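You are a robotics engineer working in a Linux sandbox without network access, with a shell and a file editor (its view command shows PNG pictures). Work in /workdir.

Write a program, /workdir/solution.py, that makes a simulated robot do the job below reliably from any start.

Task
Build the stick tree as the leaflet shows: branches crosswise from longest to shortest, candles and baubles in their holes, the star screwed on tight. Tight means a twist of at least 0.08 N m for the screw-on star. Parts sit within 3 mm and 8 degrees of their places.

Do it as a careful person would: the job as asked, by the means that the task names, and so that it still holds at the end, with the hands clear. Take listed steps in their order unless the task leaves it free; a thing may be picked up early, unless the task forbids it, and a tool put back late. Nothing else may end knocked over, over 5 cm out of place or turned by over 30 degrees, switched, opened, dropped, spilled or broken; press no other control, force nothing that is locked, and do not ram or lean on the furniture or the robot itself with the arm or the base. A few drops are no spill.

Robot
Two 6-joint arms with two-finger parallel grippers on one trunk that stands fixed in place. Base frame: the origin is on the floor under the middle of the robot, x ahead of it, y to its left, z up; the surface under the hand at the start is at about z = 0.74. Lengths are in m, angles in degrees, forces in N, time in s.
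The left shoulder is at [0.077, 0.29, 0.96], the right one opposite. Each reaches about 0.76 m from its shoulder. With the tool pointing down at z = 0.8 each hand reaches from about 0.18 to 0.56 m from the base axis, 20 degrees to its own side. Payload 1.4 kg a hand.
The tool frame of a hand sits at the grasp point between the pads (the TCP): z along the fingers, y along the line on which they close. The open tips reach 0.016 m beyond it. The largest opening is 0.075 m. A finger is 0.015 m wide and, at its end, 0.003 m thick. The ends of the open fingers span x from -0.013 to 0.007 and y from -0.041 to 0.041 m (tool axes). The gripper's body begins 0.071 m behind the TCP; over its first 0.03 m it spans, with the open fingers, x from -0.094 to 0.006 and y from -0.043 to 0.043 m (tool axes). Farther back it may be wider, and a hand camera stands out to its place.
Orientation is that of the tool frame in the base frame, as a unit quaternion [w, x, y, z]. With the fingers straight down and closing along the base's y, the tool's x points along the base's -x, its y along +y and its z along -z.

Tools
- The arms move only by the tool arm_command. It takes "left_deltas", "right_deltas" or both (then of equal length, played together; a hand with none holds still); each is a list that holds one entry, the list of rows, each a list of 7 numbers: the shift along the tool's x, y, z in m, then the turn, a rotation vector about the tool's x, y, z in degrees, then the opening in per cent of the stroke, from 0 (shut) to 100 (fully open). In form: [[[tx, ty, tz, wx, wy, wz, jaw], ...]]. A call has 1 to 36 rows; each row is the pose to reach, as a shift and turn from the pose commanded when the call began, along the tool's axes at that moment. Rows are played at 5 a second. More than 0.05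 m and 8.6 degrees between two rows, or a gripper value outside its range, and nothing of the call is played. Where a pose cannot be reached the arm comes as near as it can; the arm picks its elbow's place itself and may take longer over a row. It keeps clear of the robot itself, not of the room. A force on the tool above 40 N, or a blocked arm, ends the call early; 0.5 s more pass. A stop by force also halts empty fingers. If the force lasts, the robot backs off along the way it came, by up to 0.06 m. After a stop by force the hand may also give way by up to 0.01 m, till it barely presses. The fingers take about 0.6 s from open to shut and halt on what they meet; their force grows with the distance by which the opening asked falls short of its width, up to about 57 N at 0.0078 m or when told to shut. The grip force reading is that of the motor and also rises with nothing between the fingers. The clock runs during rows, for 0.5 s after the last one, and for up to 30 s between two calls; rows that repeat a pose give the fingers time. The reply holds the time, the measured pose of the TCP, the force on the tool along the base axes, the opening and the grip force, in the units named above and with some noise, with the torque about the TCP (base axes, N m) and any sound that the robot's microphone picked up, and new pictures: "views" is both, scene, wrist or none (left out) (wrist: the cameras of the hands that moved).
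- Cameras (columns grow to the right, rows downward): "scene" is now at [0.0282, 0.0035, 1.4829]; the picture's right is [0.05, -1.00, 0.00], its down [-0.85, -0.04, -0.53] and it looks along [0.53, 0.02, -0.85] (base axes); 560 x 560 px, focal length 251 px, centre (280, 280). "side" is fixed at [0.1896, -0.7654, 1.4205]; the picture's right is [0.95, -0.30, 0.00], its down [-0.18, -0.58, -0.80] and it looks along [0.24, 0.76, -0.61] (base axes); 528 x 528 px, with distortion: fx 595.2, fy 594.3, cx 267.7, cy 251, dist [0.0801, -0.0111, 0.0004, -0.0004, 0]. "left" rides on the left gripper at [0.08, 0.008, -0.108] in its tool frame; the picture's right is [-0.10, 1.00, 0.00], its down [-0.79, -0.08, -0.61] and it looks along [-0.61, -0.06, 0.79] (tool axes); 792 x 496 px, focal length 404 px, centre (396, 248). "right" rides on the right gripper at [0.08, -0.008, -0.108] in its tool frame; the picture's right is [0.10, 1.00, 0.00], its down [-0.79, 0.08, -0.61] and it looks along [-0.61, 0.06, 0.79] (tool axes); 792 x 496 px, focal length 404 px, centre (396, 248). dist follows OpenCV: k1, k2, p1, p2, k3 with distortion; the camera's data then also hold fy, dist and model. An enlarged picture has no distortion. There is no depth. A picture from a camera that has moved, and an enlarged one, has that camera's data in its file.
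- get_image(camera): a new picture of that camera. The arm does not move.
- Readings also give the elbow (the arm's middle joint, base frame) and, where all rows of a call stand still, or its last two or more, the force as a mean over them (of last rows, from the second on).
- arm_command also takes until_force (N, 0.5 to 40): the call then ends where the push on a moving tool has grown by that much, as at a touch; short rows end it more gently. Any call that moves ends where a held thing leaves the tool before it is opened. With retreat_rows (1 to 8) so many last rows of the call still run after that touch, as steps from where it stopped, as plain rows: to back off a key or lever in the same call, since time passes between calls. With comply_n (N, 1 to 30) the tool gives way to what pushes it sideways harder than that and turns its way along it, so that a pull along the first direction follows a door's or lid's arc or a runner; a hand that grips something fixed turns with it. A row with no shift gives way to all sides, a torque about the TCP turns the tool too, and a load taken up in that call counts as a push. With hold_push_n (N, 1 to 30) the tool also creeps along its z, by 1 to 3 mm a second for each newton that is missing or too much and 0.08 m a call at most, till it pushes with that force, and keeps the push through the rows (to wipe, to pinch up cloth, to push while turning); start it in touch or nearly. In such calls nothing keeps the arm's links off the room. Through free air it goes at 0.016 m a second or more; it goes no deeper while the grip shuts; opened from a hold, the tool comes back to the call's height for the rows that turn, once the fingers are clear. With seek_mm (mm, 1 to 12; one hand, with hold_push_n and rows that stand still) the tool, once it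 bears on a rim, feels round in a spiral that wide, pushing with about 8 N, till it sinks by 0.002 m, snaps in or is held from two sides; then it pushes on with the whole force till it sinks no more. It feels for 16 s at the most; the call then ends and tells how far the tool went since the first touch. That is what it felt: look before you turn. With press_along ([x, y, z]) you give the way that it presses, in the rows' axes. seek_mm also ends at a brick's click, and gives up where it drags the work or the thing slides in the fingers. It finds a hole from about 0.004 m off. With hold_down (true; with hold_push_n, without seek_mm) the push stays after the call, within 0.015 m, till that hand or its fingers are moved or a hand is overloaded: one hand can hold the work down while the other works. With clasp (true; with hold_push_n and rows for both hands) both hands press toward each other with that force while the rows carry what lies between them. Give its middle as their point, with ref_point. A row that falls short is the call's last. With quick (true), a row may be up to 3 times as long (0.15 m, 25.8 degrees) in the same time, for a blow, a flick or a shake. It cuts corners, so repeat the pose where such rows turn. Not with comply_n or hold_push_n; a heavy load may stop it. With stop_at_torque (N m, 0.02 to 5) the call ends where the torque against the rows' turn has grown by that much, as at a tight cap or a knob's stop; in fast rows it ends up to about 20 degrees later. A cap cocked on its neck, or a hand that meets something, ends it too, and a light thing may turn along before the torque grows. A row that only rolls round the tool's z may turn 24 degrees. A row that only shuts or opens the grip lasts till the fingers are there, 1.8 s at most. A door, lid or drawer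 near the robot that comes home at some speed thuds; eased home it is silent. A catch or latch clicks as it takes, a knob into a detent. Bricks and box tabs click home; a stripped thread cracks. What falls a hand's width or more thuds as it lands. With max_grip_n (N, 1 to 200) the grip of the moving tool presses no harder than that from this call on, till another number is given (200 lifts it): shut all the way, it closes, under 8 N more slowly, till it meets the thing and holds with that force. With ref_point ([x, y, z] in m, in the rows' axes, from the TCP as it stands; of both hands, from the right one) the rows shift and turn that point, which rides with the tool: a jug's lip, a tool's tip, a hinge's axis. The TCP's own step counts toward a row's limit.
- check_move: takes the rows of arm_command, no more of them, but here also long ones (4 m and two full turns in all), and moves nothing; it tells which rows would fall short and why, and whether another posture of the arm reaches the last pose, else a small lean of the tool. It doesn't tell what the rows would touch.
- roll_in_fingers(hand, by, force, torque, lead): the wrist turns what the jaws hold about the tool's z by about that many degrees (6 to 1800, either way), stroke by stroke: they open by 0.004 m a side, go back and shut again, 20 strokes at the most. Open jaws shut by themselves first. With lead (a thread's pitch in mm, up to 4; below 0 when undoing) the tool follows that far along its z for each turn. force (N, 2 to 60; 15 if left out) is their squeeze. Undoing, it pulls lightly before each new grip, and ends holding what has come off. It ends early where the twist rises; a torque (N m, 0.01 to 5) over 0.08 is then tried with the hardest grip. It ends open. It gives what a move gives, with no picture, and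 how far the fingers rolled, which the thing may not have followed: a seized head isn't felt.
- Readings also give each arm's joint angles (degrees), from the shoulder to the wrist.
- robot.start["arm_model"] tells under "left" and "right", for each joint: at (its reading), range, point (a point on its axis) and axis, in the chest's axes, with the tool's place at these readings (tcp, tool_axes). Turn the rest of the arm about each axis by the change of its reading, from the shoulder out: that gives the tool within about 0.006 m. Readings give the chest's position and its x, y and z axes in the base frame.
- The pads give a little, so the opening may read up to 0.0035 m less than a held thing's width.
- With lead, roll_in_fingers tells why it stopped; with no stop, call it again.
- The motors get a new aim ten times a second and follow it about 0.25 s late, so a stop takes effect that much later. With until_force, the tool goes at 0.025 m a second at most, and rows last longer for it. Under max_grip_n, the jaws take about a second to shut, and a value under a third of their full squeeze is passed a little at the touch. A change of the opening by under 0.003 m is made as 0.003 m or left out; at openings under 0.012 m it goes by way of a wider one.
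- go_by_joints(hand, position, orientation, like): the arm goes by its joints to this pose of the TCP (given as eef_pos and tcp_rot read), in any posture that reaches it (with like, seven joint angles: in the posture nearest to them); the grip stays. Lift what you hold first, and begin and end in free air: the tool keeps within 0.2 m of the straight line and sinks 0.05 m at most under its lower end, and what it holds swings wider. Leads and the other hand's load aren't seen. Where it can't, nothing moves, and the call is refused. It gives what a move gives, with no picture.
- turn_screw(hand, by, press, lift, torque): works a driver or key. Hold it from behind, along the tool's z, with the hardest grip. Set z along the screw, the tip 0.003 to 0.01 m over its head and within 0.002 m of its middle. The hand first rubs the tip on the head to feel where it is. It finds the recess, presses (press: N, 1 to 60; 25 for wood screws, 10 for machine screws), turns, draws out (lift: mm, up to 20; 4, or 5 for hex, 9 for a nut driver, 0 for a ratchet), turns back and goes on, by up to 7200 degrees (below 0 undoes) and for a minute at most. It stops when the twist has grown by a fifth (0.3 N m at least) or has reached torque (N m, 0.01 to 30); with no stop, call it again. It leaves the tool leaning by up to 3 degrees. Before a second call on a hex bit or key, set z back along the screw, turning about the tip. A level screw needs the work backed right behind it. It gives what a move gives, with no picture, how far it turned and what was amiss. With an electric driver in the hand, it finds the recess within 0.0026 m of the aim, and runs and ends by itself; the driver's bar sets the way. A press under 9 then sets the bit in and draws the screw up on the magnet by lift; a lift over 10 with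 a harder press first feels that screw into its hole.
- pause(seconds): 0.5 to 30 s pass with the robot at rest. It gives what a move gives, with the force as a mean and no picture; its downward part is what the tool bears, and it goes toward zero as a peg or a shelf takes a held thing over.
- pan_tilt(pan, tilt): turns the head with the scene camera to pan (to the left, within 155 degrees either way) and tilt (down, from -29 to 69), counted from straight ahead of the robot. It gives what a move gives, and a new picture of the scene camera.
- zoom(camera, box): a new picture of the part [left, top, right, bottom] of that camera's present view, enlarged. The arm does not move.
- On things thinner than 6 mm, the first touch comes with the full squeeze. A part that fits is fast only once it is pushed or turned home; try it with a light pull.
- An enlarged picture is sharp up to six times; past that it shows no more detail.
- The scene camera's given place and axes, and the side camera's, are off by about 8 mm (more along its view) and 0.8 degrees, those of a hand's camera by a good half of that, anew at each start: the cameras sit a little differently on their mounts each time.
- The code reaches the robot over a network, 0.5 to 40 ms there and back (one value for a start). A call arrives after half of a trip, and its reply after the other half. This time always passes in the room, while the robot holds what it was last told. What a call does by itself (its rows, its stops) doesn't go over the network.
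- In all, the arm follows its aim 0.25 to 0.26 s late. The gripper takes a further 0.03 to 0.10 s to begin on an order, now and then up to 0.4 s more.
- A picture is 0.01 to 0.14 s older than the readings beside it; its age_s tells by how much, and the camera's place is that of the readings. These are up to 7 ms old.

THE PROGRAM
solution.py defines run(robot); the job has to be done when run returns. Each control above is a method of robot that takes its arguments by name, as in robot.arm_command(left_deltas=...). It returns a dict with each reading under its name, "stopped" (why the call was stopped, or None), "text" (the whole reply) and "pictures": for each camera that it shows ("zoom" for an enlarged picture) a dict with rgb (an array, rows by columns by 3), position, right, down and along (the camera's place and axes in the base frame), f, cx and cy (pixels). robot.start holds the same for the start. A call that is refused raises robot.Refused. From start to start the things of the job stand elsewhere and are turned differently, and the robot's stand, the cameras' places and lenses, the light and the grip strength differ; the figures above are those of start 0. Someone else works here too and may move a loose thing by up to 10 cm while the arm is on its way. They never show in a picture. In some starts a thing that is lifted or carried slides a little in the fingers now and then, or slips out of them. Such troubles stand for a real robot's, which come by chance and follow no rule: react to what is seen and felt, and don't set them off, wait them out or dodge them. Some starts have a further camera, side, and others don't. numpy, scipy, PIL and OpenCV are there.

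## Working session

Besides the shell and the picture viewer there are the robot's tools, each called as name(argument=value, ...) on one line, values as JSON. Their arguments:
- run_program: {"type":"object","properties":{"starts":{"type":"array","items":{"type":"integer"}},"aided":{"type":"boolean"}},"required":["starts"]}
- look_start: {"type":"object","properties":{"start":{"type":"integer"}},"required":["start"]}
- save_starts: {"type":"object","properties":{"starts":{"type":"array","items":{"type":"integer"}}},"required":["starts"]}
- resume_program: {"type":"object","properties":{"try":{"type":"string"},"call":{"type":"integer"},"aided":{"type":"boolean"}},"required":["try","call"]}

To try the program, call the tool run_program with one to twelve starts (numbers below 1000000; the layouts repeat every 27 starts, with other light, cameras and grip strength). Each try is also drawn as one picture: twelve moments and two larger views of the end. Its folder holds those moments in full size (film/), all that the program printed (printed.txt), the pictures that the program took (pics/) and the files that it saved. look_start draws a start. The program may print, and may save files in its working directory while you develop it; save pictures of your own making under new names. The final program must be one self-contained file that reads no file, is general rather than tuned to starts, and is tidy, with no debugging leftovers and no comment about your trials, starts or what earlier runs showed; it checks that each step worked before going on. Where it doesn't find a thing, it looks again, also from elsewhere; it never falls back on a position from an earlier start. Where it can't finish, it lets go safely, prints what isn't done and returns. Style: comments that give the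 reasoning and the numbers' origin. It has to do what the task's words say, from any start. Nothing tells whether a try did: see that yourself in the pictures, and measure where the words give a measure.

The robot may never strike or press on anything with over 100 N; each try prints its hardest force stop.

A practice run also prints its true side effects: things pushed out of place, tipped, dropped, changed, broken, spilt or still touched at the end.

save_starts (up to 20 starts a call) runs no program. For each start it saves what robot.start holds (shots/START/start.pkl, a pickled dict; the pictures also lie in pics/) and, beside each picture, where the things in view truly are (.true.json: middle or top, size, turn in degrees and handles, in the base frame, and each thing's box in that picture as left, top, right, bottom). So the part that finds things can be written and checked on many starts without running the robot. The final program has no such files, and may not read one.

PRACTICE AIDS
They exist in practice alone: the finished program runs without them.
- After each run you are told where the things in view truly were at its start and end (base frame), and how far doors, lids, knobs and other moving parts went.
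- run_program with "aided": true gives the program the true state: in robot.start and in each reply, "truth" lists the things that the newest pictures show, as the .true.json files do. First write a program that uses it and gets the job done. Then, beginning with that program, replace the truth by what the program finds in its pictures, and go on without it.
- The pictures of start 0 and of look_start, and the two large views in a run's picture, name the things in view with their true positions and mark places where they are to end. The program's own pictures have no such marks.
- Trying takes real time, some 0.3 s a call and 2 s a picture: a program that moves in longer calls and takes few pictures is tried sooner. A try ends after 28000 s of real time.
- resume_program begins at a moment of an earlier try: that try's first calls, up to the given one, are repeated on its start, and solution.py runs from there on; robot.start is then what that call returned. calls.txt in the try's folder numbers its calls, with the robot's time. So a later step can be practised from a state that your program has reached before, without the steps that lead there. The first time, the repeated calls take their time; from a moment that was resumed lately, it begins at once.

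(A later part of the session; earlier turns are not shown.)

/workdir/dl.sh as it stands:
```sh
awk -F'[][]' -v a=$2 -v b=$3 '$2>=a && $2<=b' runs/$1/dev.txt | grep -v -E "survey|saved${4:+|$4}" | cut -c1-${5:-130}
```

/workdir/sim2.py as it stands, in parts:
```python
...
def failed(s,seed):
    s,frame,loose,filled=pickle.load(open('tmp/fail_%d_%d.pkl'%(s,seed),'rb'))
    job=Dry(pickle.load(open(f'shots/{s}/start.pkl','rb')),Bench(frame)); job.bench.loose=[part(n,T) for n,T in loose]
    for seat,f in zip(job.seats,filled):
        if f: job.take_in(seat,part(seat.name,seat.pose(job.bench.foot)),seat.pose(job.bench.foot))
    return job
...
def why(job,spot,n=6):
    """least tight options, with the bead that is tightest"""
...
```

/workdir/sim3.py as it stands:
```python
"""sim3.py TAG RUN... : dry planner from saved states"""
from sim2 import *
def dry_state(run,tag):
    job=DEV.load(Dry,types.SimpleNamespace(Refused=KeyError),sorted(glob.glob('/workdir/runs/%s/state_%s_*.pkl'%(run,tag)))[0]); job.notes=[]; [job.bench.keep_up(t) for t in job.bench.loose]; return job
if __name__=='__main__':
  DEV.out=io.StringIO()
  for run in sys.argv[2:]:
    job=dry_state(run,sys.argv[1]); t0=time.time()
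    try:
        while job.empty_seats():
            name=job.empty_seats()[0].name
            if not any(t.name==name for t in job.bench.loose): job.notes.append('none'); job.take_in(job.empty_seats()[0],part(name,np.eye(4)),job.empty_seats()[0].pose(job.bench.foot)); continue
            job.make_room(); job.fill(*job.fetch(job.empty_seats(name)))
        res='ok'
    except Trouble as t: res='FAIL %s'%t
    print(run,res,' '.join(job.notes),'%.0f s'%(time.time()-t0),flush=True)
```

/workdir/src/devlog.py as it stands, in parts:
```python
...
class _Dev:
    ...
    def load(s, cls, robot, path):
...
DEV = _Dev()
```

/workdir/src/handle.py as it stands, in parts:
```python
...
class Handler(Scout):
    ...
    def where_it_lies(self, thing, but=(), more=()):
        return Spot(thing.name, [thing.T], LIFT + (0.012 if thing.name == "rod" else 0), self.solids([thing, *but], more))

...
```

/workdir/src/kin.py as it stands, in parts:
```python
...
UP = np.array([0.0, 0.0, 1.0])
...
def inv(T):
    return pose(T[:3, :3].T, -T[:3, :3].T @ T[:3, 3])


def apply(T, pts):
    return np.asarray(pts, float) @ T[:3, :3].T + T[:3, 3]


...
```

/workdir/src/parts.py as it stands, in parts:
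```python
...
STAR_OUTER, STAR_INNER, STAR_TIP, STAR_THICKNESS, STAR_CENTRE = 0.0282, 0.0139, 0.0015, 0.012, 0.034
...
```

```bash
cd /workdir && export OMP_NUM_THREADS=1 && python lc.py 030_start43 0.60,-0.005,0.748 0.06 380 3 r770 r777 777 | tail -1; cat > t111.py <<'EOF'
from sim3 import *
DEV.out=io.StringIO()
for tag in ('awake','n17'):
    job=dry_state('030_start43',tag); t=[t for t in job.bench.loose if t.name=='star'][0]
    print(tag, apply(inv(job.bench.frame),apply(t.T,STAR_CENTRE*UP)))
    why(job,job.where_it_lies(t))
for s,seed,name in ((7,107,'star'),(21,121,'bauble')):
    job=failed(s,seed)
    for t in job.bench.loose:
        if t.name==name: print(s,name,apply(inv(job.bench.frame),t.p),t.T[:3,2]); why(job,job.where_it_lies(t),3)
EOF
python t111.py; sed -n 1,200p src/parts.py
```

```text
awake [ 0.1683 -0.0544  0.0017]
   right az  59 p 47 ytilt 12 room 0 hc 1.0 rank 0 [ -0. -10.  52.] g/need -1.15 at0 gap -0.0058 [  30.   -4. -118.] [ 0.553 -0.121  0.821] [ 20.  75.  56. -53.  35.  24.]
   left az -12 p 37 ytilt -0 room 20 hc 3.0 rank 0 [ 17. -10.  40.] g/need -2.80 at0 gap -0.0162 [  83.    8. -115.] [0.453 0.034 0.806] [-31.  68.  45. -59.  12.  16.]
n17 [ 0.1692 -0.054   0.0017]
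   right az  61 p 47 ytilt 12 room -1 hc 1.0 rank 0 [ -0. -10.  52.] g/need -0.44 at0 gap -0.0026 [  83.   -8. -115.] [ 0.535 -0.15   0.78 ] [ 20.  76.  57. -52.  36.  26.]
   left az -11 p 38 ytilt -0 room 21 hc 3.0 rank 0 [ 17. -10.  40.] g/need -3.04 at1 gap -0.0175 [  83.    8. -115.] [0.438 0.034 0.847] [-32.  68.  44. -60.  13.  17.]
7 star [ 0.2032 -0.282  -0.001 ] [-0.8627  0.5058  0.    ]
   right az -66 p 30 ytilt  0 room 38 hc 3.7 rank 0 [ -1. -13.  32.] g/need -0.88 at0 gap -0.0017 [  3. -30.  14.] [ 0.548 -0.332  0.747] [  3.  56.  26. -42. -28. -66.]
   right az 114 p 10 ytilt -0 room 2 hc 2.3 rank 0 [ -7. -13.  24.] g/need -1.11 at0 gap -0.0022 [-7. 30. 14.] [ 0.547 -0.329  0.749] [ -2.  69.  55. -10.   9. 116.]
   right az -66 p 15 ytilt  0 room 23 hc 3.2 rank 0 [ -3. -13.  30.] g/need -1.15 at0 gap -0.0023 [  3. -30.  14.] [ 0.548 -0.331  0.747] [ -2.  64.  42. -29. -13. -64.]
21 bauble [ 0.1767  0.2023 -0.009 ] [0. 0. 1.]
   left az-100 p 40 ytilt 34 room 36 hc 2.5 rank 0 [-8. -0. 31.] g/need 5.87 at0 gap 0.0587 [ -94. -272. -452.] [0.115 0.28  0.996] [-19.  38. -15. -89. -18. -82.]
   left az -85 p 40 ytilt 34 room 51 hc 2.5 rank 0 [-8. -0. 31.] g/need 5.87 at0 gap 0.0587 [  25. -240. -478.] [0.114 0.277 0.996] [-23.  48.  -8. -95.  -6. -67.]
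   left az  53 p 40 ytilt-38 room 44 hc 2.5 rank 0 [-8.  0. 31.] g/need 5.84 at0 gap 0.0584 [  24.  228. -483.] [0.117 0.283 0.995] [-16.  48. -10. -98.  -1.  74.]
# ---------------------------------------------------------------- the kit
# Sizes are measured from enlarged pictures of the parts. Each part's z is its upright direction.

BRANCH_LENGTHS = (0.250, 0.225, 0.200, 0.175, 0.150, 0.125, 0.100, 0.075)
BRANCH_WIDTH, BRANCH_HEIGHT, SQUARE_HOLE = 0.028, 0.020, 0.013
ORNAMENTS = ("candle", "bauble")
ORNAMENT_ON = {0: "candle", 1: "candle", 4: "bauble", 5: "bauble"}  # by the branch's level, as on the leaflet
ROUND_HOLE, HOLE_FROM_END = 0.0067, 0.011
SOCKET_TOP, SOCKET_DEPTH, PLATE_HEIGHT, BOARD_HEIGHT = 0.060, 0.040, 0.020, 0.009
ROD_WIDTH, ROD_SHAFT, ROD_NECK, ROD_LENGTH = 0.012, 0.198, 0.202, 0.212
STEM_WIDTH, STEM_LENGTH, CHAMFER = 0.006, 0.013, 0.0013
CANDLE_WIDTH, CANDLE_TOP, FLAME_TOP = 0.013, 0.0485, 0.064
BALL_RADIUS, BALL_CENTRE = 0.0095, 0.0217
STAR_OUTER, STAR_INNER, STAR_TIP, STAR_THICKNESS, STAR_CENTRE = 0.0282, 0.0139, 0.0015, 0.012, 0.034
STAR_SPAN, STAR_TIPS = 0.0548, 0.0427  # across the level pair of tips, and their height over the sleeve's mouth
SLEEVE_WIDTH, SLEEVE_SLIDE, STAR_SEAT = 0.016, 0.0042, 0.0014  # its way over the stud to the thread; its last height over the top branch
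RACK_HEIGHT, RACK_HOLES = 0.0147, (-0.0825, -0.0275, 0.0275, 0.0825)


def foot_shape():
    s = Shape().prism(oblong(0.114), 0, PLATE_HEIGHT, "red", radius=0.003, low_weight=0.3)
    s.prism(oblong(0.0378), PLATE_HEIGHT, SOCKET_TOP, "brown", low="seam", radius=0.0003)
    s.hole(oblong(0.0131), SOCKET_TOP, "brown")
    return s.box((0.114, 0.114), 0, PLATE_HEIGHT).box((0.0378, 0.0378), PLATE_HEIGHT, SOCKET_TOP)


def block_shape(x, y, height, holes=()):
    s = Shape().prism(oblong(x, y), 0, height, "brown", low_weight=0.3).box((x, y), 0, height)
    for at in holes:
        s.hole(circle(ROUND_HOLE, (0, at)), height, "brown")
    return s


def rod_shape():
    s = Shape().prism(oblong(ROD_WIDTH), 0.002, ROD_SHAFT, "wood")
    s.prism(oblong(0.75 * ROD_WIDTH), 0, 0.002, "any", taper=1 / 0.75, high=None)
    s.prism(oblong(ROD_WIDTH), ROD_SHAFT, ROD_NECK, "wood", taper=0.75, low=None)
    s.prism(circle(0.006), ROD_NECK, ROD_LENGTH - 0.0013, "brass", smooth=True, low=None, high=None)
    s.prism(circle(0.006), ROD_LENGTH - 0.0013, ROD_LENGTH, "brass", taper=0.6, smooth=True, low=None)
    return s.box((ROD_WIDTH, ROD_WIDTH), 0, ROD_NECK).post(0.006, ROD_NECK, ROD_LENGTH)


def branch_shape(level):
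    length = BRANCH_LENGTHS[level]
    s = Shape().prism(oblong(length, BRANCH_WIDTH), -BRANCH_HEIGHT / 2, BRANCH_HEIGHT / 2, "green", radius=0.0004,
                      end_weight=3)  # only the ends tell the branches apart
    for up in (1, -1):
        s.hole(oblong(SQUARE_HOLE), up * BRANCH_HEIGHT / 2, "green", up, weight=3)
    for end in (-1, 1) if level in ORNAMENT_ON else ():
        s.hole(circle(ROUND_HOLE, (end * (length / 2 - HOLE_FROM_END), 0)), BRANCH_HEIGHT / 2, "green")
    s.length = length
    return s.box((length, BRANCH_WIDTH), -BRANCH_HEIGHT / 2, BRANCH_HEIGHT / 2)


def stem_shape():
    s = Shape().prism(circle(STEM_WIDTH), CHAMFER, STEM_LENGTH, "wood", smooth=True, low=None, high=None)
    s.prism(circle(STEM_WIDTH / 1.5), 0, CHAMFER, "wood", taper=1.5, smooth=True, high=None)
    return s.post(STEM_WIDTH, 0, STEM_LENGTH)


def candle_shape():
    s = stem_shape().prism(circle(CANDLE_WIDTH), STEM_LENGTH, CANDLE_TOP, "white", smooth=True)
    s.prism(circle(0.0045), CANDLE_TOP, 0.054, "flame", taper=1.5, smooth=True, low=None, high=None)
    s.prism(circle(0.0068), 0.054, FLAME_TOP, "flame", taper=0.25, smooth=True, low=None, high=None)
    return s.post(CANDLE_WIDTH, STEM_LENGTH, CANDLE_TOP).post(0.007, CANDLE_TOP, FLAME_TOP)


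def bauble_shape():
    s = stem_shape().ball((0, 0, BALL_CENTRE), BALL_RADIUS, "red")
    return s.post(2 * BALL_RADIUS, BALL_CENTRE - BALL_RADIUS, BALL_CENTRE + BALL_RADIUS)


def star_shape():
    """The star stands in its x-z plane, on the mouth of its sleeve."""
    frame, half = pose(rot([np.pi / 2, 0, 0]), (0, 0, STAR_CENTRE)), STAR_THICKNESS / 2
    arms = [pose(rot_z(90 + 72 * i)) for i in range(5)]
    notch = STAR_INNER * np.array([math.cos(math.pi / 5), math.sin(math.pi / 5), 0])
    ray = np.array([(STAR_OUTER, -STAR_TIP / 2, 0), (STAR_OUTER, STAR_TIP / 2, 0), notch])
    outline = np.vstack([apply(arm, ray) for arm in arms])[:, :2]
    s = Shape().prism(outline, -half, half, "yellow", convex=False, frame=frame)
    for arm in arms:
        s.lump(apply(frame @ arm, [p + z * UP for p in (*ray, notch * (1, -1, 1), -notch * (1, 0, 0)) for z in (-half, half)]))
        s.box((0.018, 0.014), -half, half, (0.009, 0), frame @ arm).box((0.01, 0.006), -half, half, (0.023, 0), frame @ arm)
    s.prism(circle(SLEEVE_WIDTH), 0, 0.014, "brass", smooth=True, high=None)
    s.prism(circle(SLEEVE_WIDTH), 0.014, 0.021, "brass", taper=0.55, smooth=True, low=None, high=None)
    return s.hole(circle(0.0063), 0, "brass", -1).post(SLEEVE_WIDTH, 0, 0.02)


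SHAPES = {"foot": foot_shape(), "rod": rod_shape(), "candle": candle_shape(), "bauble": bauble_shape(), "star": star_shape()}
SHAPES.update({f"branch {i + 1}": branch_shape(i) for i in range(len(BRANCH_LENGTHS))})

# How far a fit may move a part (m along, degrees about the base axes): one that was just found, one that
# stands in a hole, and one that was measured before.
FOUND = ((0.01, 0.01, 0.004), (6, 6, 10))
FOUND_LYING = ((0.01, 0.01, 0.0015), (3, 3, 10))
FOUND_STANDING = ((0.01, 0.01, 0.0015), (0.6, 0.6, 10))
SEATED = ((0.001, 0.001, 0.0005), (1, 1, 2))
NUDGED = (0.001, 1)
TOUCHED = ((0.002, 0.002, 0.001), (1.5, 1.5, 2.5))  # the play in the holes lets the parts of the tree shift so far
DRIFT = (0.0003, 0.3)  # added after each look, so that old pictures fade
FLAT_DRIFT = ((0.0003, 0.0003, 0.00001), (0.002, 0.002, 0.3))
SLID = ((0.002, 0.002, 0.0001), (0.02, 0.02, 1.5))  # the foot, once the tree has been touched


def part(name, T, doubt=FOUND):
    return Thing(SHAPES[name], T, doubt, name)


def afresh(thing):
    """The doubt of a part that is measured anew. One camera hardly tells how a slim thing leans toward it."""
    if thing.name not in ("rod", *ORNAMENTS):
        return FOUND
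    return FOUND_STANDING if thing.T[2, 2] > 0.99 else FOUND_LYING


LYING = rot([0, np.pi / 2, 0])  # lays a part's upright direction along x


def resting(name):
    """A turn in which a part rests on a level top, and how high its origin is then."""
    tilt = np.radians(75)  # a bauble lies on its ball and the end of its stem
    return {"rod": (LYING, ROD_WIDTH / 2), "candle": (LYING, CANDLE_WIDTH / 2),
            "bauble": (rot([0, tilt, 0]), BALL_RADIUS - BALL_CENTRE * math.cos(tilt)),
            "star": (LYING @ rot_z(90), SLEEVE_WIDTH / 2)}.get(name, (np.eye(3), BRANCH_HEIGHT / 2))


def fixtures(frame):
    """The rod's holder, the racks and the board, in the frame of the place where the foot is set out."""
    def at(x, y):
        return frame @ pose(None, (x, y, 0))

    rack = block_shape(0.027, 0.205, RACK_HEIGHT, RACK_HOLES)
    board = Shape().prism(oblong(0.319, 0.800), -BOARD_HEIGHT, 0, "wood", low=None).box((0.319, 0.800), -0.03, 0)
    return [Thing(block_shape(0.032, 0.036, 0.0297), at(0.125, 0.075), name="holder"),
            Thing(rack, at(0.1233, 0.2477), name="rack"), Thing(rack, at(0.1233, -0.2477), name="rack"),
            Thing(board, at(-0.0105, 0), name="board")]


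def surroundings(frame):
    """What the arms have to keep off besides the kit: the table, the peg, the tray and the walls."""
    s = Shape().box((1.2, 3.0), -0.3, -BOARD_HEIGHT, (0.385, 0)).post(0.006, -0.003, 0.009, (0.123, -0.075))
    s.box((0.13, 0.11), -0.02, 0.02, (0.25, -0.185))
    s.box((0.2, 3.0), 0, 1.0, (0.57, 0)).box((3.0, 0.2), -0.5, 1.0, (0, 0.75))
    return Thing(s, frame, name="room")


def leaflet_card(T):
    """The leaflet is an A3 card that leans back by 30 degrees. T is the middle of its lower edge."""
    face = pose(rot([0, np.radians(-60), 0]))
    s = Shape().box((0.3, 0.43), -0.12, 0.004, (0.15, 0), face)
    s.lump([*apply(face, [(0, -0.21, 0), (0.297, -0.21, 0), (0.297, 0.21, 0), (0, 0.21, 0)]), (0.16, -0.21, 0), (0.16, 0.21, 0)])
    return Thing(s, T, name="leaflet")


def robot_stand():
    """The plate that the arms stand on, and the post of the head."""
    s = Shape().box((0.26, 0.94), 0.82, 0.895, (0.035, 0)).post(0.09, 0.85, 1.6).post(0.2, 1.4, 1.62, (0.02, 0))
    s.lump(list(itertools.product((-0.095, 0.168), (-0.47, 0.47), (0.82, 0.895))))
    return Thing(s, np.eye(4), name="stand")
```

View /workdir/tmp/a.png

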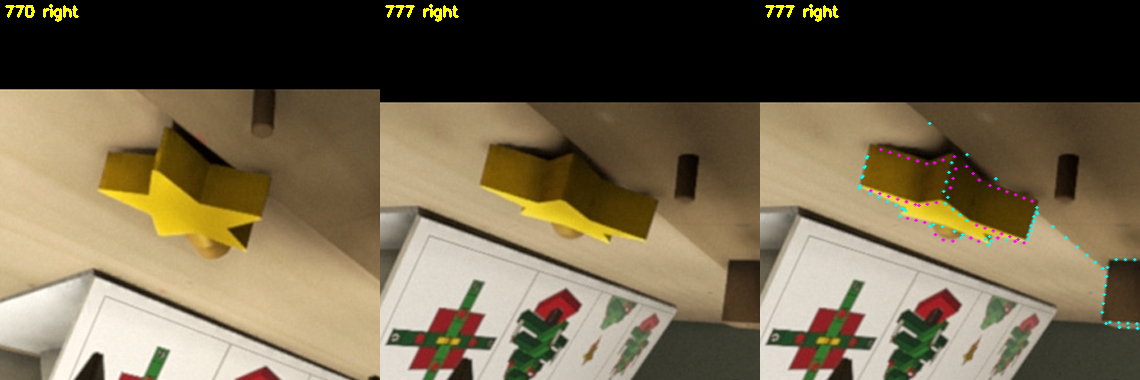

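```bash
cd /workdir && export OMP_NUM_THREADS=1 && sh dl.sh 030_start48 905 960 "line up|settle|travel" 170 | head -40; echo; sh dl.sh 030_start48 545 604 "line up|settle|   held" 170 | head -40
```

```text
[906]    step 89 tq 0.02 yaw -0.8 op 0.0543
[908]    step 87 tq 0.13 yaw -0.8 op 0.0543
[910]    step 79 tq 0.18 yaw -0.9 op 0.0543
[912]    step 77 tq 0.19 yaw -0.9 op 0.0543
[914]    step 75 tq 0.25 yaw -0.9 op 0.0543
[916]    step 73 tq 0.17 yaw -1.0 op 0.0543
[918]    step 71 tq 0.2 yaw -1.0 op 0.0543
[920]    step 69 tq 0.24 yaw -1.1 op 0.0543
[922]    step 67 tq 0.34 yaw -1.5 op 0.0543
[928] confirm star 0.88 76 [    1.      2.4    -0.8    -4.    -11.6 -1853.6]
[930] confirm bauble 0.84 19 [ -6.3   1.1  -1.2  -4.6 -24.3   1.3]
[933] confirm bauble 0.28 15 [  2.8   2.    1.1 -28.7  -7.   26.5]
[937] confirm bauble 0.87 14 [ -4.7   2.8   0.2 -10.2 -17.3  -0.7]
[938] TROUBLE the bauble does not show in its place
[946] examine bauble [ 0.418 -0.161  0.912] 0.79 21 up 0.25 True
[949] examine bauble [ 0.406 -0.143  0.913] 0.84 2 up 0.26 True
[952] examine bauble [ 0.407 -0.145  0.913] 0.92 12 up 0.25 True
[953] TROUBLE there is no way to take the bauble
[959] TROUBLE there is no way to take the bauble

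[551] at grip [1.6 0.7 1.8] opening 0.0224 asked 0.023
[552] gripped 0.0 0.019
[553] TROUBLE the fingers missed the bauble
[555] travel right 10 rows, miss [-1.6  1.   1.4] [-0.15 -0.42 -0.08  0.3   0.26  0.03] None
[562] travel right 10 rows, miss [ 0.5 -0.  -1.5] [-0.04  0.39  0.38  0.2   0.17  0.17] None
[563] examine bauble [ 0.571 -0.354  0.74 ] 0.32 26 up 1.00 True
[564] travel right 10 rows, miss [-1.   1.  -0.8] [ 0.1  -0.22 -0.41 -0.09 -0.01 -0.14] None
[565] travel right 15 rows, miss [-1.1  2.2 -0.2] [ 0.23  0.01  0.13  0.62  0.02 -0.58] None
[566] examine bauble [ 0.57  -0.363  0.743] 0.65 25 up 0.26 True
[567] travel right 16 rows, miss [-1.   1.8 -0.5] [ 0.35 -0.21 -0.35  0.05 -0.14 -0.3 ] None
[567] fetch bauble 13 left cost 10.0 play 0.008 0.004 hold [-6.  0. 32.] [ 0.54  0.   -0.84]
[568] travel left 14 rows, miss [-0.4 -0.5 -0.5] [-0.13  0.06  0.07  0.08  0.16 -0.18] None
[569] pick bauble score 1.00 seen 22 moved 0.0010 8.5 up 1.00
[571] pick bauble score 0.99 seen 18 moved 0.0005 1.0 up 1.00
[573] at grip [ 0.4 -1.1  0.4] opening 0.0353 asked 0.035
[574] gripped 0.0171 0.019
[575] lifted 0.99 18 grip off [-0.2  0.   0.6  0.   0.   0. ]
[576] travel left 14 rows, miss [-1.2  0.2 -1.5] [-0.02 -0.46 -1.17 -0.6  -0.12  0.27] bauble
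[577] travel right 11 rows, miss [3.2 0.2 1.4] [-0.07  0.55  1.04  0.27  0.13  0.28] None
[579] carried bauble score 0.78 slid 0.0015 0.9 cost 6.6 play 0.004 hands 2
[585] tip [-0.4  0.5  7.7] scores 0.39 0.94 carrier [-4.  5.] -0.3
[590] left bauble 0.73 21 [ 0.1  0.   0.2  2.5  2.2 -0.6] foot [ 0.2  0.5  0.1 -0.1 -0.1  9.7]
[590] shift bauble right [ 0.57  -0.362  0.743] [0.345 0.112 0.753] 
[591] travel left 16 rows, miss [-0.   0.8  0.3] [ 0.15  0.1   0.15  0.07  0.04 -0.03] None
[592] travel right 10 rows, miss [-3.7 -0.6 -2.5] [-0.11 -0.24 -0.97 -0.22 -0.09  0.11] None
[593] pick bauble score 0.96 seen 27 moved 0.0031 0.6 up 0.26
[595] pick bauble score 0.94 seen 31 moved 0.0002 0.4 up 0.27
[598] at grip [ 0.1 -0.7  0.3] opening 0.0228 asked 0.0226
[599] gripped 0.0171 0.019
[600] lifted 0.94 31 grip off [ 0.8  0.  -0.5  0.   0.   0. ]
[601] travel right 34 rows, miss [-1.8 -3.5 -2.5] [ 0.02 -0.14 -0.64  0.14 -0.27  0.07] bauble
[602] TROUBLE an arm fell short
[604] travel left 8 rows, miss [ 3.6 -4.8 -1.6] [-1.02 -0.34 -0.57 -0.75 -0.74 -0.48] None
```

```bash
cd /workdir && cat src/rig.py
```

```text
# ---------------------------------------------------------------- moving and looking


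# How far a held part may lie from where it was last seen, in the tool's axes: the pads keep it centred and aligned.
GRIPPED = ((0.0015, 0.0005, 0.0015), (1, 2, 1))
SLIDING = ((0.005, 0.0005, 0.005), (1.5, 5, 1.5))
ROLLING = ((0.005, 0.002, 0.005), 5)
ROUGH = 0.003  # an arm's model that is less sure than this needs a wide search in the picture


class Trouble(Exception):
    """A step did not go as it was planned."""


def in_axes(R, covariance):
    """A covariance of shift and turn, turned by R."""
    M = np.kron(np.eye(2), R)
    return M @ doubt_matrix(covariance) @ M.T


class Rig:
    """The robot, with what is known of its arms and of the table."""

    def __init__(self, robot):
        self.robot = robot
        self.arms = {hand: Arm(hand, robot.start) for hand in HANDS}
        self.rng = np.random.default_rng(1)
        self.bench = self.head = self.head_lens = self.views = None

    def other(self, arm):
        return self.arms[OTHER[arm.hand]]

    def note(self, reply, moved=None, path=()):
        for arm in self.arms.values():
            if arm.hand + "_eef_pos" in reply:
                arm.moved(list(path) if arm is moved else [], read_angles(reply, arm.hand))
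                arm.opening = max(0.0, reply[arm.hand + "_gripper_width"])
        return reply

    def anchor(self, arm, aim):
        """Rows count from the commanded pose, which only this call sets outright."""
        T = forward(arm.hand, np.clip(aim, JOINT_LOW + 0.01, JOINT_HIGH - 0.01))
        x, y, z, w = Rotation.from_matrix(T[:3, :3]).as_quat().tolist()
        self.note(self.robot.go_by_joints(hand=arm.hand, position=T[:3, 3].tolist(), orientation=[w, x, y, z]))
        arm.aim, arm.adrift = inverse(arm.hand, T), False

    def play(self, arm, aims, jaw=None, **options):
        """Command these motor angles, a row each."""
        arm.jaw = arm.jaw if jaw is None else min(jaw, FULL_OPENING)
        rows, last = [], arm.aim
        for aim in aims:
            if (spare := arm.spare(aim)) < 0:  # a command leads the arm, and may come too close to the body
                aim = aim - spare * np.linalg.pinv(jacobian(arm.hand, aim), 0.01)[:, 0]
            aim = np.clip(aim, JOINT_LOW + 0.003, JOINT_HIGH - 0.003)
            far, turn = gap(forward(arm.hand, last), forward(arm.hand, aim))
            n = 1 + int(max(far / 0.047, turn / 8.0))  # under the limits for a row
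            rows += [last + (aim - last) * (i + 1) / n for i in range(n)]
            last = aim
        for chunk in (rows[i:i + 36] for i in range(0, len(rows), 36)):
            back, deltas, path = inv(forward(arm.hand, arm.aim)), [], [arm.read]
            down, up = (arm.lead(going, chunk[-1]) for going in (-1, 1))
            for aim in chunk:
                D = back @ forward(arm.hand, aim)
                deltas.append([*D[:3, 3].tolist(), *np.degrees(rotvec(D[:3, :3])).tolist(), 100 * arm.jaw / FULL_OPENING])
                path.append(np.clip(path[-1], aim - up, aim - down))
            reply = self.robot.arm_command(**{arm.hand + "_deltas": [deltas]}, **options)
            # Over a long way the rows tell best how a joint came to rest; over a short one the readings do.
            path = np.where(np.ptp(path, axis=0) > 0.02, np.array(path) - path[-1] + read_angles(reply, arm.hand), arm.read)
            self.note(reply, arm, path)
            arm.body_margin += 0.003 * ("robot's body" in reply["text"])
            arm.aim = chunk[-1]
            self.check(reply)
        return reply

    def check(self, reply):
        """A call that ends early leaves both arms commanded to about where they are."""
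        cut_short = reply["stopped"] or "out of reach" in reply["text"]
        for arm in self.arms.values() if cut_short else ():
            arm.aim, arm.adrift = arm.read.copy(), True
        for arm in self.arms.values():
            if arm.held and arm.opening < 0.003:  # no part is thinner than its stem, 6 mm
                name, arm.held = arm.held.name, None
                raise Trouble(f"the {name} slipped out of the fingers")
        if cut_short:
            raise Trouble(reply["stopped"] or "an arm fell short")

    def glide(self, arm, path, free=True, push=0.0, **options):
        """Follow true joint angles, a row each, with the command leading each joint by its lag. The wrist is slow
        and needs two more rows at the end. A move that is `free` of all touch shows how large the lags are.
        The tool bears down with `push` newtons."""
        start, *path = map(arm.motors, [arm.q] + path)
        turning, going, aims, steps = start, np.zeros(6), [], np.diff([start] + path, axis=0)
        for q, step in zip(path, steps):
            way = np.sign(q - turning) * (abs(q - turning) > 0.002)
            going = np.where(way != 0, way, going)
            turning = np.where((q - turning) * going > 0, q, turning)
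            aims.append(q - arm.model[LASH] * np.where(going != 0, going, arm.lash) + arm.lead(going, q, step)
                        - push * jacobian(arm.hand, q)[2] / STIFFNESS)
        reply = self.play(arm, aims + 2 * aims[-1:], **options)
        if free:
            # A joint that had hardly any way to go at the end may not have moved at all.
            run_up = ((path[-1] - np.array([start] + path)[-5:]) * going).max(0)
            going = going * (run_up > 1.5 * np.sqrt(np.diag(arm.scatter(arm.read))))
            arm.lash = np.where(going != 0, going, arm.lash)
            arm.learn_lag(going, abs(arm.read - start).max(), steps[-1])
        return reply

    def obstacles(self, arm, but=()):
        return Solids(self.bench.things(but) + self.bench.room, self.other(arm).beads())

    def travel(self, arm, goal, jaw=None):
        """Go through free air to true joint angles, the slower the closer things are."""
        solids = Solids(self.bench.things() + self.bench.room + [self.bench.carpet], self.other(arm).berth())
        carried = arm.carried(None if jaw is None else max(jaw, arm.opening))
        way = None
        for margin, tries in () if goal is None else ((0.022, 120), (0.01, 300), (0.004, 600)):
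            way = way or find_way(arm, carried, goal, solids, margin + arm.unsure, tries, self.rng)
        if way is None:
            raise Trouble(f"no free way for the {arm.hand} arm")
        path, step = [], 0.008
        for a, b in zip(way, way[1:]):
            s = 0.0
            while s < 1:
                beads = arm.beads(a + s * (b - a), carried)
                rate = max(100 * np.linalg.norm(arm.beads(a + (s + 0.01) * (b - a), carried) - beads, axis=1).max(), 1e-6)
                step = min(0.045, step + 0.015, 0.006 + 0.6 * max(solids.gap(beads), 0), 0.01 + 0.5 * (1 - s) * rate)
                s = min(1.0, s + step / rate)
                path.append(a + s * (b - a))
        self.glide(arm, path, jaw=jaw)
        DEV.say('travel', arm.hand, len(path), 'rows, miss', (difference(arm.tool(), arm.tool(goal))[:3] * 1000).round(1), np.degrees(arm.q - goal).round(2), arm.held and arm.held.name)

    def line(self, arm, T, step=0.01, **options):
        """Take the tool straight to a pose."""
        start = arm.tool()
        far, turn = gap(start, T)
        n = 1 + int(max(far, turn / 400) / step)
        path = [arm.solve_near(blend(start, T, (i + 1) / n)) for i in range(n)]
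        if min(arm.room(q) for q in path) < -5:
            raise Trouble(f"a straight way is out of the {arm.hand} arm's reach")
        return self.glide(arm, path, **options)

    def run_up(self, arm, q, away=UP):
        """A small step back from joint angles q, toward `away`, from which every joint has a way to go.

        Each command lands with a scatter that the joints share. It cancels at the tool only if all of them
        move; with one of them stuck, the others put the tool some millimetres off."""
        J = jacobian(arm.hand, q)
        steps = np.random.default_rng(0).normal(size=(3000, 6)) * (1, 1, 1, 2, 2, 2) + (*away, 0, 0, 0)
        backs = steps @ np.linalg.pinv(J, 0.01).T
        backs *= (2.2 * np.sqrt(np.diag(arm.scatter(q))) / abs(backs)).max(1, keepdims=True)
        steps = backs @ J.T
        along = np.maximum(steps[:, :3] @ away, 0.001)
        aside = np.linalg.norm(steps[:, :3] - along[:, None] * away, axis=1)
        return backs[np.argmin(aside + 0.25 * along + 0.05 * np.linalg.norm(steps[:, 3:], axis=1))]

    def settle(self, arm, T, point=(0, 0, 0), within=(0.001, 0.001, 0.001), tries=6, away=UP):
        """Bring a point of the tool to where it is at pose T, by the readings, in as many short run-ups as
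        it takes. Returns what is still missing."""
        q = arm.solve_near(T, point)
        if arm.room(q) < -5:
            raise Trouble(f"a pose is out of the {arm.hand} arm's reach")
        back = q + self.run_up(arm, q, away)
        for attempt in range(tries + 1):
            miss = apply(T, point) - apply(arm.tool(), point)
            DEV.say('   settle', (miss * 1000).round(1), 'back', (difference(arm.tool(back), T)[:3] * 1000).round(1) if not attempt else '')
            blocked = attempt > 0 and miss @ away < -0.008
            if attempt == tries or blocked or (abs(miss) < within).all() and gap(arm.tool(q), arm.tool())[1] < 1.2:
                return miss
            self.glide(arm, [back, back, q])

    def set_jaw(self, arm, *openings, **options):
        """Take the jaws through these openings, a row each."""
        rows = [[0, 0, 0, 0, 0, 0, 100 * min(1.0, max(0.0, opening / FULL_OPENING))] for opening in openings]
        arm.jaw = rows[-1][6] / 100 * FULL_OPENING
        self.check(self.note(self.robot.arm_command(**{arm.hand + "_deltas": [rows]}, **options)))

    def covers(self, cameras=None):
        """What hides things: the robot and the leaflet. An arm goes along with its camera, if that is among `cameras`."""
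        covers = self.bench.room[1:]
        for arm in self.arms.values():
            beads, camera = arm.beads(carried=arm.carried(held=False)), (cameras or {}).get(arm.hand)
            covers.append(Cover(moved_beads(camera.T @ inv(arm.tool() @ arm.mount), beads) if camera else beads, 0.002, camera))
        return covers

    def hand_picture(self, arm):
        picture = self.robot.get_image(camera=arm.hand)["pictures"][arm.hand]
        arm.moved([], nearest_angles(arm.hand, told_pose(picture) @ inv(arm.told_mount), arm.read))
        return picture

    def head_view(self, points, size=None):
        """An enlarged picture from the head that holds the points, stitched from several if need be."""
        f, centre, width = self.head_lens
        local = apply(inv(self.head.T), points)
        uv = centre + f * local[:, :2] / local[:, 2:]
        size = size or int(np.clip(np.ptp(uv, axis=0).max(), width / 6 + 1, width))
        edges = []
        for low, high in zip(np.clip(uv.min(0), 0, width), np.clip(uv.max(0), 0, width)):
            n = max(1, int(np.ceil((high - low - 12) / (size - 10))))
            starts = np.linspace(low, high - size, n) if n > 1 else np.array([(low + high - size) / 2])
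            edges.append(np.clip(starts, 0, width - size).astype(int).tolist())
        pictures = [self.robot.zoom(camera="scene", box=[x, y, x + size, y + size])["pictures"]["zoom"]
                    for x, y in itertools.product(*edges)]
        return View(stitched(pictures), self.head)

    def find_held(self, arm, views, others):
        """A part may have slid between the pads, and pivoted about the line on which they close; a ball may also
        have swung sideways. Another pose than the known one has to explain some edge points more."""
        tool, views, ball = arm.tool(), [view.fixed() for view in views], arm.held.name == "bauble"
        about = apply(arm.grip, BALL_CENTRE * UP) if ball else 0.008 * UP

        def tried(grip, doubt, search, cost):
            guess = Thing(arm.held.shape, tool @ grip, in_axes(tool[:3, :3], doubt))
            traces = fit([(view, guess) for view in views], others, search, (3, 2, 1.2), 5)
            return sum(t.weight.sum() for t in traces) * (agreement(traces) - 0.3) - cost, agreement(traces), guess.T

        def promise(turn):
            guess = Thing(arm.held.shape, tool @ turned(arm.grip, turn, about))
            traces = [Trace(view, guess, others, 3 + view.pixels(0.006, guess.p), 5) for view in views]
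            return sum(t.weight.sum() * (t.best_shift(2)[1] - 0.2) for t in traces if t.n) - 3 * np.linalg.norm(turn)

        found = [tried(arm.grip, GRIPPED, 0, 0)]
        if found[0][1] < 0.82:
            turns = np.radians(list(itertools.product((0, 11, -11, 22, -22) if ball else (0,), (0, 7, -7, 15, -15, 25, -25, 40, -40), (0,))))
            found += [tried(turned(arm.grip, turn, about), ROLLING if ball else SLIDING, 0.008, 2 + 5 * np.linalg.norm(turn))
                      for turn in sorted(turns, key=promise)[-4:]]
        best = max(found, key=lambda f: f[0])
        DEV.say('   held', arm.held.name, np.round([f[:2] for f in found], 2).tolist(), (difference(inv(tool) @ best[2], arm.grip) * 1000).round(1))
        return best[2]

    def find_camera(self, arm, picture):
        """Fit an arm's model to a picture while it is still rough, from several starts within its doubt."""
        found = []
        for attempt in range(8):
            camera = arm.camera()
            camera.T = displaced(camera.T, self.rng.multivariate_normal(np.zeros(6), camera.doubt) * (attempt > 0))
            view, things = View(picture, camera), [t.copy(t.doubt) for t in self.bench.things()]
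            traces = fit([(view, t) for t in things if view.shows(t)], self.covers({arm.hand: camera}), None, (5, 4, 2, 1.2))
            found.append((agreement(traces), camera))
            if found[-1][0] > 0.85:
                break
        score, camera = max(found, key=lambda f: f[0])
        DEV.say('   camera', arm.hand, np.round([f[0] for f in found], 2), 'unsure %.1f' % (1000 * arm.unsure))
        if score > 0.7:
            arm.learn(camera)

    def look(self, arms, head_at=None):
        """Fit all that the hands' cameras show, and the head's around `head_at`: the arms' models, the parts and
        what is held are brought up to date. Returns whether the pictures agreed well enough for that."""
        pictures = [self.hand_picture(arm) for arm in arms]
        for arm, picture in zip(arms, pictures):
            if arm.unsure > ROUGH:
                self.find_camera(arm, picture)
        cameras = {hand: arm.camera() for hand, arm in self.arms.items()}
        views = [View(picture, cameras[arm.hand]) for arm, picture in zip(arms, pictures)]
        if head_at is not None:
            views.append(self.head_view(head_at + 0.1 * np.array([(0, -1, 0.3), (0, 1, -1)])))
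        self.views, holders = views, [arm for arm in self.arms.values() if arm.held]
        covers = self.covers(cameras)
        for arm in holders:
            arm.held.T = self.find_held(arm, views, self.bench.things() + covers)
            arm.held.carrier, arm.held.doubt = cameras[arm.hand], in_axes(arm.tool()[:3, :3], GRIPPED)
        things = self.bench.things() + [arm.held for arm in holders]
        before = [t.T for t in things]
        pairs = [(view, t) for view in views for t in things if view.shows(t)]
        traces = fit(pairs, things + covers, None, (3, 1.8, 1.2))
        lost = [arm for arm, view in zip(arms, views)
                if agreement([t for t in traces if t.view is view]) < (0.7 if arm.unsure > ROUGH else 0.5)]
        for arm in lost:
            arm.doubt = arm.doubt + 0.01 * MODEL_DOUBT * (arm.unsure < 2 * ROUGH)
        trusted = not lost
        for thing, T in zip(things, before):
            own = [t for t in traces if t.thing is thing]
            thing.seen, thing.score = sum(t.n for t in own), agreement(own)
            if thing.carrier is None and thing.doubt is not None:
                if surprise(thing, T) > 25:
                    thing.score = 0.0
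                if trusted and showed(thing):
                    thing.doubt = thing.covariance + doubt_matrix(FLAT_DRIFT if thing is self.bench.foot else DRIFT)
                    self.bench.keep_up(thing)
                else:
                    thing.T = T
        for arm in holders:
            if arm.held.score > 0.4:
                arm.grip = arm.mount @ inv(cameras[arm.hand].T) @ arm.held.T
            arm.held.carrier = None
        for arm in arms if trusted else ():
            if hasattr(cameras[arm.hand], "covariance"):
                arm.learn(cameras[arm.hand])
        for view, thing in pairs if trusted else ():
            if thing.found_from is not None and (undecided(thing) or thing.score < 0.8) and gap(view.camera.T, thing.T)[0] < 0.4:
                self.bench.weigh_postures(view.fixed(), thing, covers + [arm.held for arm in holders])
        DEV.look(self, views, traces)
        return trusted
```

```bash
cd /workdir && export OMP_NUM_THREADS=1 && cat src/scout.py; python - <<'EOF'
import pickle,glob,numpy as np
np.set_printoptions(precision=4,suppress=True)
for f in sorted(glob.glob('runs/030_start48/state_*.pkl'),key=lambda f:int(f.split('_')[-1][:-4]))[-4:]:
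    st=pickle.load(open(f,'rb'))
    print(f[17:],[(t[1][:3,3]) for t in st['built'] if t[0]=='bauble'], [round(np.degrees(np.arctan2(t[1][1,0],t[1][0,0])),1) for t in st['built'] if t[0][:2]=='br'])
EOF
```

```text
# ---------------------------------------------------------------- getting to know the table

KIT = ["rod", "star"] + [f"branch {i + 1}" for i in range(len(BRANCH_LENGTHS))] + 4 * ["candle", "bauble"]
PARKED = {hand: pose(tool_axes(0, 0), (0.26, 0.42 * SIDE[hand], 1.0)) for hand in HANDS}  # out of the head's view


class Scout(Rig):
    """Finds the parts, and places to look at them from."""

    def wake(self):
        """Take the arms out of the way, find the foot, and fit the head's and the hands' cameras."""
        for arm in self.arms.values():
            self.anchor(arm, inverse(arm.hand, shifted(forward(arm.hand, arm.read), (-0.01, 0, 0.01))))
            self.line(arm, PARKED[arm.hand], 0.04, jaw=FULL_OPENING)
            arm.camera_mount = fit_mount([self.robot.start["pictures"][arm.hand], self.hand_picture(arm)], arm.told_mount)
            arm.adopt()
        for pan, tilt in ((0, 58), (0, 48), (20, 58), (-20, 58)):
            picture = self.robot.pan_tilt(pan=pan, tilt=tilt)["pictures"]["scene"]
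            self.head = Thing(None, told_pose(picture), (0.02, 2), "head")
            self.head_lens = picture["f"], np.array([picture["cx"], picture["cy"]]), picture["rgb"].shape[1]
            foot = find_foot(View(picture, self.head))
            if foot is not None:
                break
        else:
            raise Trouble("the tree's foot is not to be seen")
        view = self.table_view(foot)
        closer = find_foot(view)
        self.bench = Bench(foot if closer is None else closer)
        fit([(view, thing) for thing in self.bench.things() if thing.name != "board"], search=0.012, rounds=(4, 3))
        traces = fit([(view, thing) for thing in self.bench.things()], rounds=(3, 2, 1.2))
        DEV.say('head', [round(t.agreement(), 2) for t in traces], self.bench.frame[:3, 3], heading(self.bench.frame[:, 0]))
        self.head.doubt = 4 * self.head.covariance  # it was fitted to things that are only a few pixels high
        self.bench.room.append(find_leaflet(View(picture, self.head), self.bench.frame))
        self.survey(view)
        for arm in self.arms.values():
            self.calibrate(arm)
        self.bench.room[1].T = blend(*(arm.base for arm in self.arms.values()), 0.5)

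    def table_view(self, foot):
        corners = list(itertools.product((-0.24, 0.3), (-0.56, 0.56), (0,)))
        return self.head_view(apply(foot, corners), 160)

    def wanted(self):
        """The names of the parts that should lie about."""
        placed = self.bench.built + [arm.held for arm in self.arms.values() if arm.held]
        return list((Counter(KIT) - Counter(t.name for t in placed)).elements())

    def park(self, arm):
        if gap(arm.tool(), PARKED[arm.hand])[0] > 0.04:
            self.travel(arm, arm.solve(PARKED[arm.hand]))
        if arm.adrift:
            self.anchor(arm, arm.aim)

    def survey(self, view=None):
        """Bring the loose parts up to date with the head's camera."""
        if view is None:
            for arm in self.arms.values():
                self.park(arm)
            view = self.table_view(self.bench.frame)
        view.camera = self.head.copy()
        self.bench.look_over(view, self.wanted(), self.covers())
        self.overview = view
        DEV.say('survey', [(t.name, t.p.round(3).tolist()) for t in self.bench.loose], 'missing', self.bench.missing(self.wanted()))

    def viewpoint(self, arm, points, merit=None, avoid=None, margin=0.02, distances=(0.18, 0.22, 0.28), but=()):
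        """Joint angles from which a hand's camera sees the points past its own fingers, or None. `merit` rates
        a line of sight (camera to points); the arm keeps `margin` from all things and from the beads `avoid`."""
        points = np.atleast_2d(points)
        other = self.other(arm)
        things = self.bench.things() + self.bench.room
        solids = Solids(things, other.berth() if avoid is None else np.vstack([avoid, other.berth()]))
        screens = self.bench.things(but) + self.bench.room + [Cover(other.beads(carried=other.carried(held=False)))]
        options = []
        for azimuth, pitch in itertools.product(range(-180, 180, 15), range(0, 110, 15)):
            R = tool_axes(azimuth, pitch)
            for far, aside in itertools.product(distances, (0, -0.4, 0.4)):
                sight = far * R @ unit((-0.32, aside, 0.95))  # 20 degrees over the picture's middle, clear of the fingertips
                q = arm.solve(pose(R, points.mean(0) - sight - R @ arm.mount[:3, 3]))
                if arm.room(q) > 5:
                    worth = (merit(sight) if merit else 0.2 / far) - 0.1 * abs(aside) - 0.02 * abs(q - arm.q).sum()
                    options.append((worth, points.mean(0) - sight, q))
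        best = None, None
        for worth, eye, q in sorted(options, key=lambda o: -o[0]):
            if best[0] is not None and worth <= best[0]:
                break
            worth -= hidden(eye, points, screens, 0.001).mean()
            if (best[0] is None or worth > best[0]) and solids.gap(arm.beads(q)) > margin:
                best = worth, q
        return best[1]

    def sides_of(self, thing):
        """Bring a hand's camera to a part from three sides in turn, and yield that arm each time."""
        middle, sights = apply(thing.T, thing.shape.bounds[0]), []

        def merit(sight):
            return 0.2 / np.linalg.norm(sight) - max([0] + [unit(sight) @ earlier for earlier in sights])

        for arm in 2 * sorted(self.arms.values(), key=lambda arm: np.linalg.norm(arm.shoulder - middle)):
            self.park(self.other(arm))
            q = self.viewpoint(arm, [middle, middle + 0.02 * UP], merit, but=[thing])
            if q is not None and len(sights) < 3:
                self.travel(arm, q, FULL_OPENING)
                sights.append(unit(middle - arm.camera().p))
                yield arm

    def examine(self, thing):
        """Measure a loose part from close by, and forget it if it is not there."""
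        for arm in self.sides_of(thing):
            thing.doubt = afresh(thing)
            self.look([arm])
            DEV.say('examine', thing.name, thing.p.round(3), '%.2f %d' % (thing.score, thing.seen), 'up %.2f' % thing.T[2, 2], undecided(thing))
            if thing.score < 0.45:
                self.bench.find_again(self.views[0].fixed(), thing, self.covers())
            elif showed(thing) and not undecided(thing):
                return
        if thing.score < 0.45:
            self.bench.loose.remove(thing)
            self.bench.phantoms.append(thing)

    def search(self, name):
        """Look for a part with the hands' cameras, first where the head does not see: under and behind the tree."""
        grid = [(x, y, BOARD_TOP + 0.01) for x in np.arange(0.12, 0.7, 0.04) for y in np.arange(-0.52, 0.53, 0.04)]
        bench = self.bench
        left = np.array([p for p in grid if bench.on_table(p)])
        left = left[Solids(bench.fixed[:3] + [bench.foot] + bench.room).gaps(specks(left)) > 0.005]
        in_sight = ~hidden(self.head.p, left, bench.things() + self.covers(), 0.015)
        left = left[np.argsort(np.linalg.norm(left - bench.foot.p, axis=1) + in_sight)]
        for _ in range(16):
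            if not len(left) or name not in bench.missing(self.wanted()):
                break
            apart = np.linalg.norm(left - left[0], axis=1)
            done = apart < 0.03
            for arm in sorted(self.arms.values(), key=lambda arm: np.linalg.norm(arm.shoulder - left[0])):
                self.park(self.other(arm))
                q = self.viewpoint(arm, left[apart < 0.1], lambda sight: -0.3 * unit(sight)[2], None, 0.03, (0.25, 0.32))
                if q is not None:
                    self.travel(arm, q, FULL_OPENING)
                    self.look([arm])
                    view = self.views[0].fixed()
                    bench.find_parts(view, self.wanted(), self.covers(), 0.55)
                    near = view.inside(view.project(left)[0], 50) & (np.linalg.norm(left - view.camera.p, axis=1) < 0.45)
                    done |= near & ~hidden(view.camera.p, left, bench.things() + self.covers(), 0.005)
                    DEV.say('search', arm.hand, left[0], done.sum(), 'of', len(left), bench.missing(self.wanted()))
                    break
            left = left[~done]

    def calibrate(self, arm):
        """Look at the table from a few very different postures, which settles the arm's model."""
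        for turn in range(8):
            spot = apply(self.bench.frame, (0.04, SIDE[arm.hand] * (0.0, 0.16, -0.04, 0.1)[turn % 4], 0.03))
            toward = tool_axes(SIDE[arm.hand] * (-35, -85, -10, 40, -70, 0, 70, -40)[turn], (40, 60, 75, 45, 40, 30, 50, 70)[turn])[:, 2]
            q = self.viewpoint(arm, spot, lambda sight: unit(sight) @ toward, None, 0.035 + 1.3 * arm.unsure, (0.24, 0.3, 0.38))
            with suppress(Trouble):  # one view more or less does not matter
                self.travel(arm, q)
                before = arm.tool()
                ok = self.look([arm])
                if ok and arm.unsure < ROUGH:
                    self.bench.find_parts(self.views[0].fixed(), self.wanted(), self.covers(), 0.7)
                DEV.say('calib', arm.hand, ok, 'unsure %.1f' % (arm.unsure * 1000), 'moved', gap(before, arm.tool()))
        self.park(arm)
state_n17_691.pkl [array([ 0.3515, -0.1019,  0.9164]), array([ 0.4546, -0.1   ,  0.9164]), array([ 0.4011, -0.0359,  0.8957]), array([ 0.4038, -0.1649,  0.8962])] [np.float64(89.8), np.float64(-1.7), np.float64(90.3), np.float64(0.4), np.float64(91.9), np.float64(0.8), np.float64(90.3), np.float64(0.9)]
state_n18_732.pkl [array([ 0.3536, -0.0994,  0.9161]), array([ 0.4539, -0.0972,  0.9165]), array([ 0.4041, -0.0354,  0.8967]), array([ 0.4038, -0.164 ,  0.8957])] [np.float64(89.8), np.float64(-0.7), np.float64(89.4), np.float64(-0.4), np.float64(89.7), np.float64(0.2), np.float64(88.3), np.float64(-2.2)]
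state_n18_925.pkl [array([ 0.355 , -0.097 ,  0.9178]), array([ 0.4578, -0.1032,  0.9161]), array([ 0.4019, -0.0366,  0.8944]), array([ 0.4064, -0.1645,  0.8978])] [np.float64(88.3), np.float64(-3.6), np.float64(87.7), np.float64(-4.5), np.float64(91.3), np.float64(-4.5), np.float64(86.3), np.float64(-3.9)]
state_end_1025.pkl [array([ 0.3548, -0.093 ,  0.916 ]), array([ 0.4574, -0.1076,  0.9153]), array([ 0.4032, -0.0383,  0.8969])] [np.float64(84.0), np.float64(-6.8), np.float64(88.1), np.float64(-8.2), np.float64(82.2), np.float64(-8.5), np.float64(82.1), np.float64(-8.1)]
```

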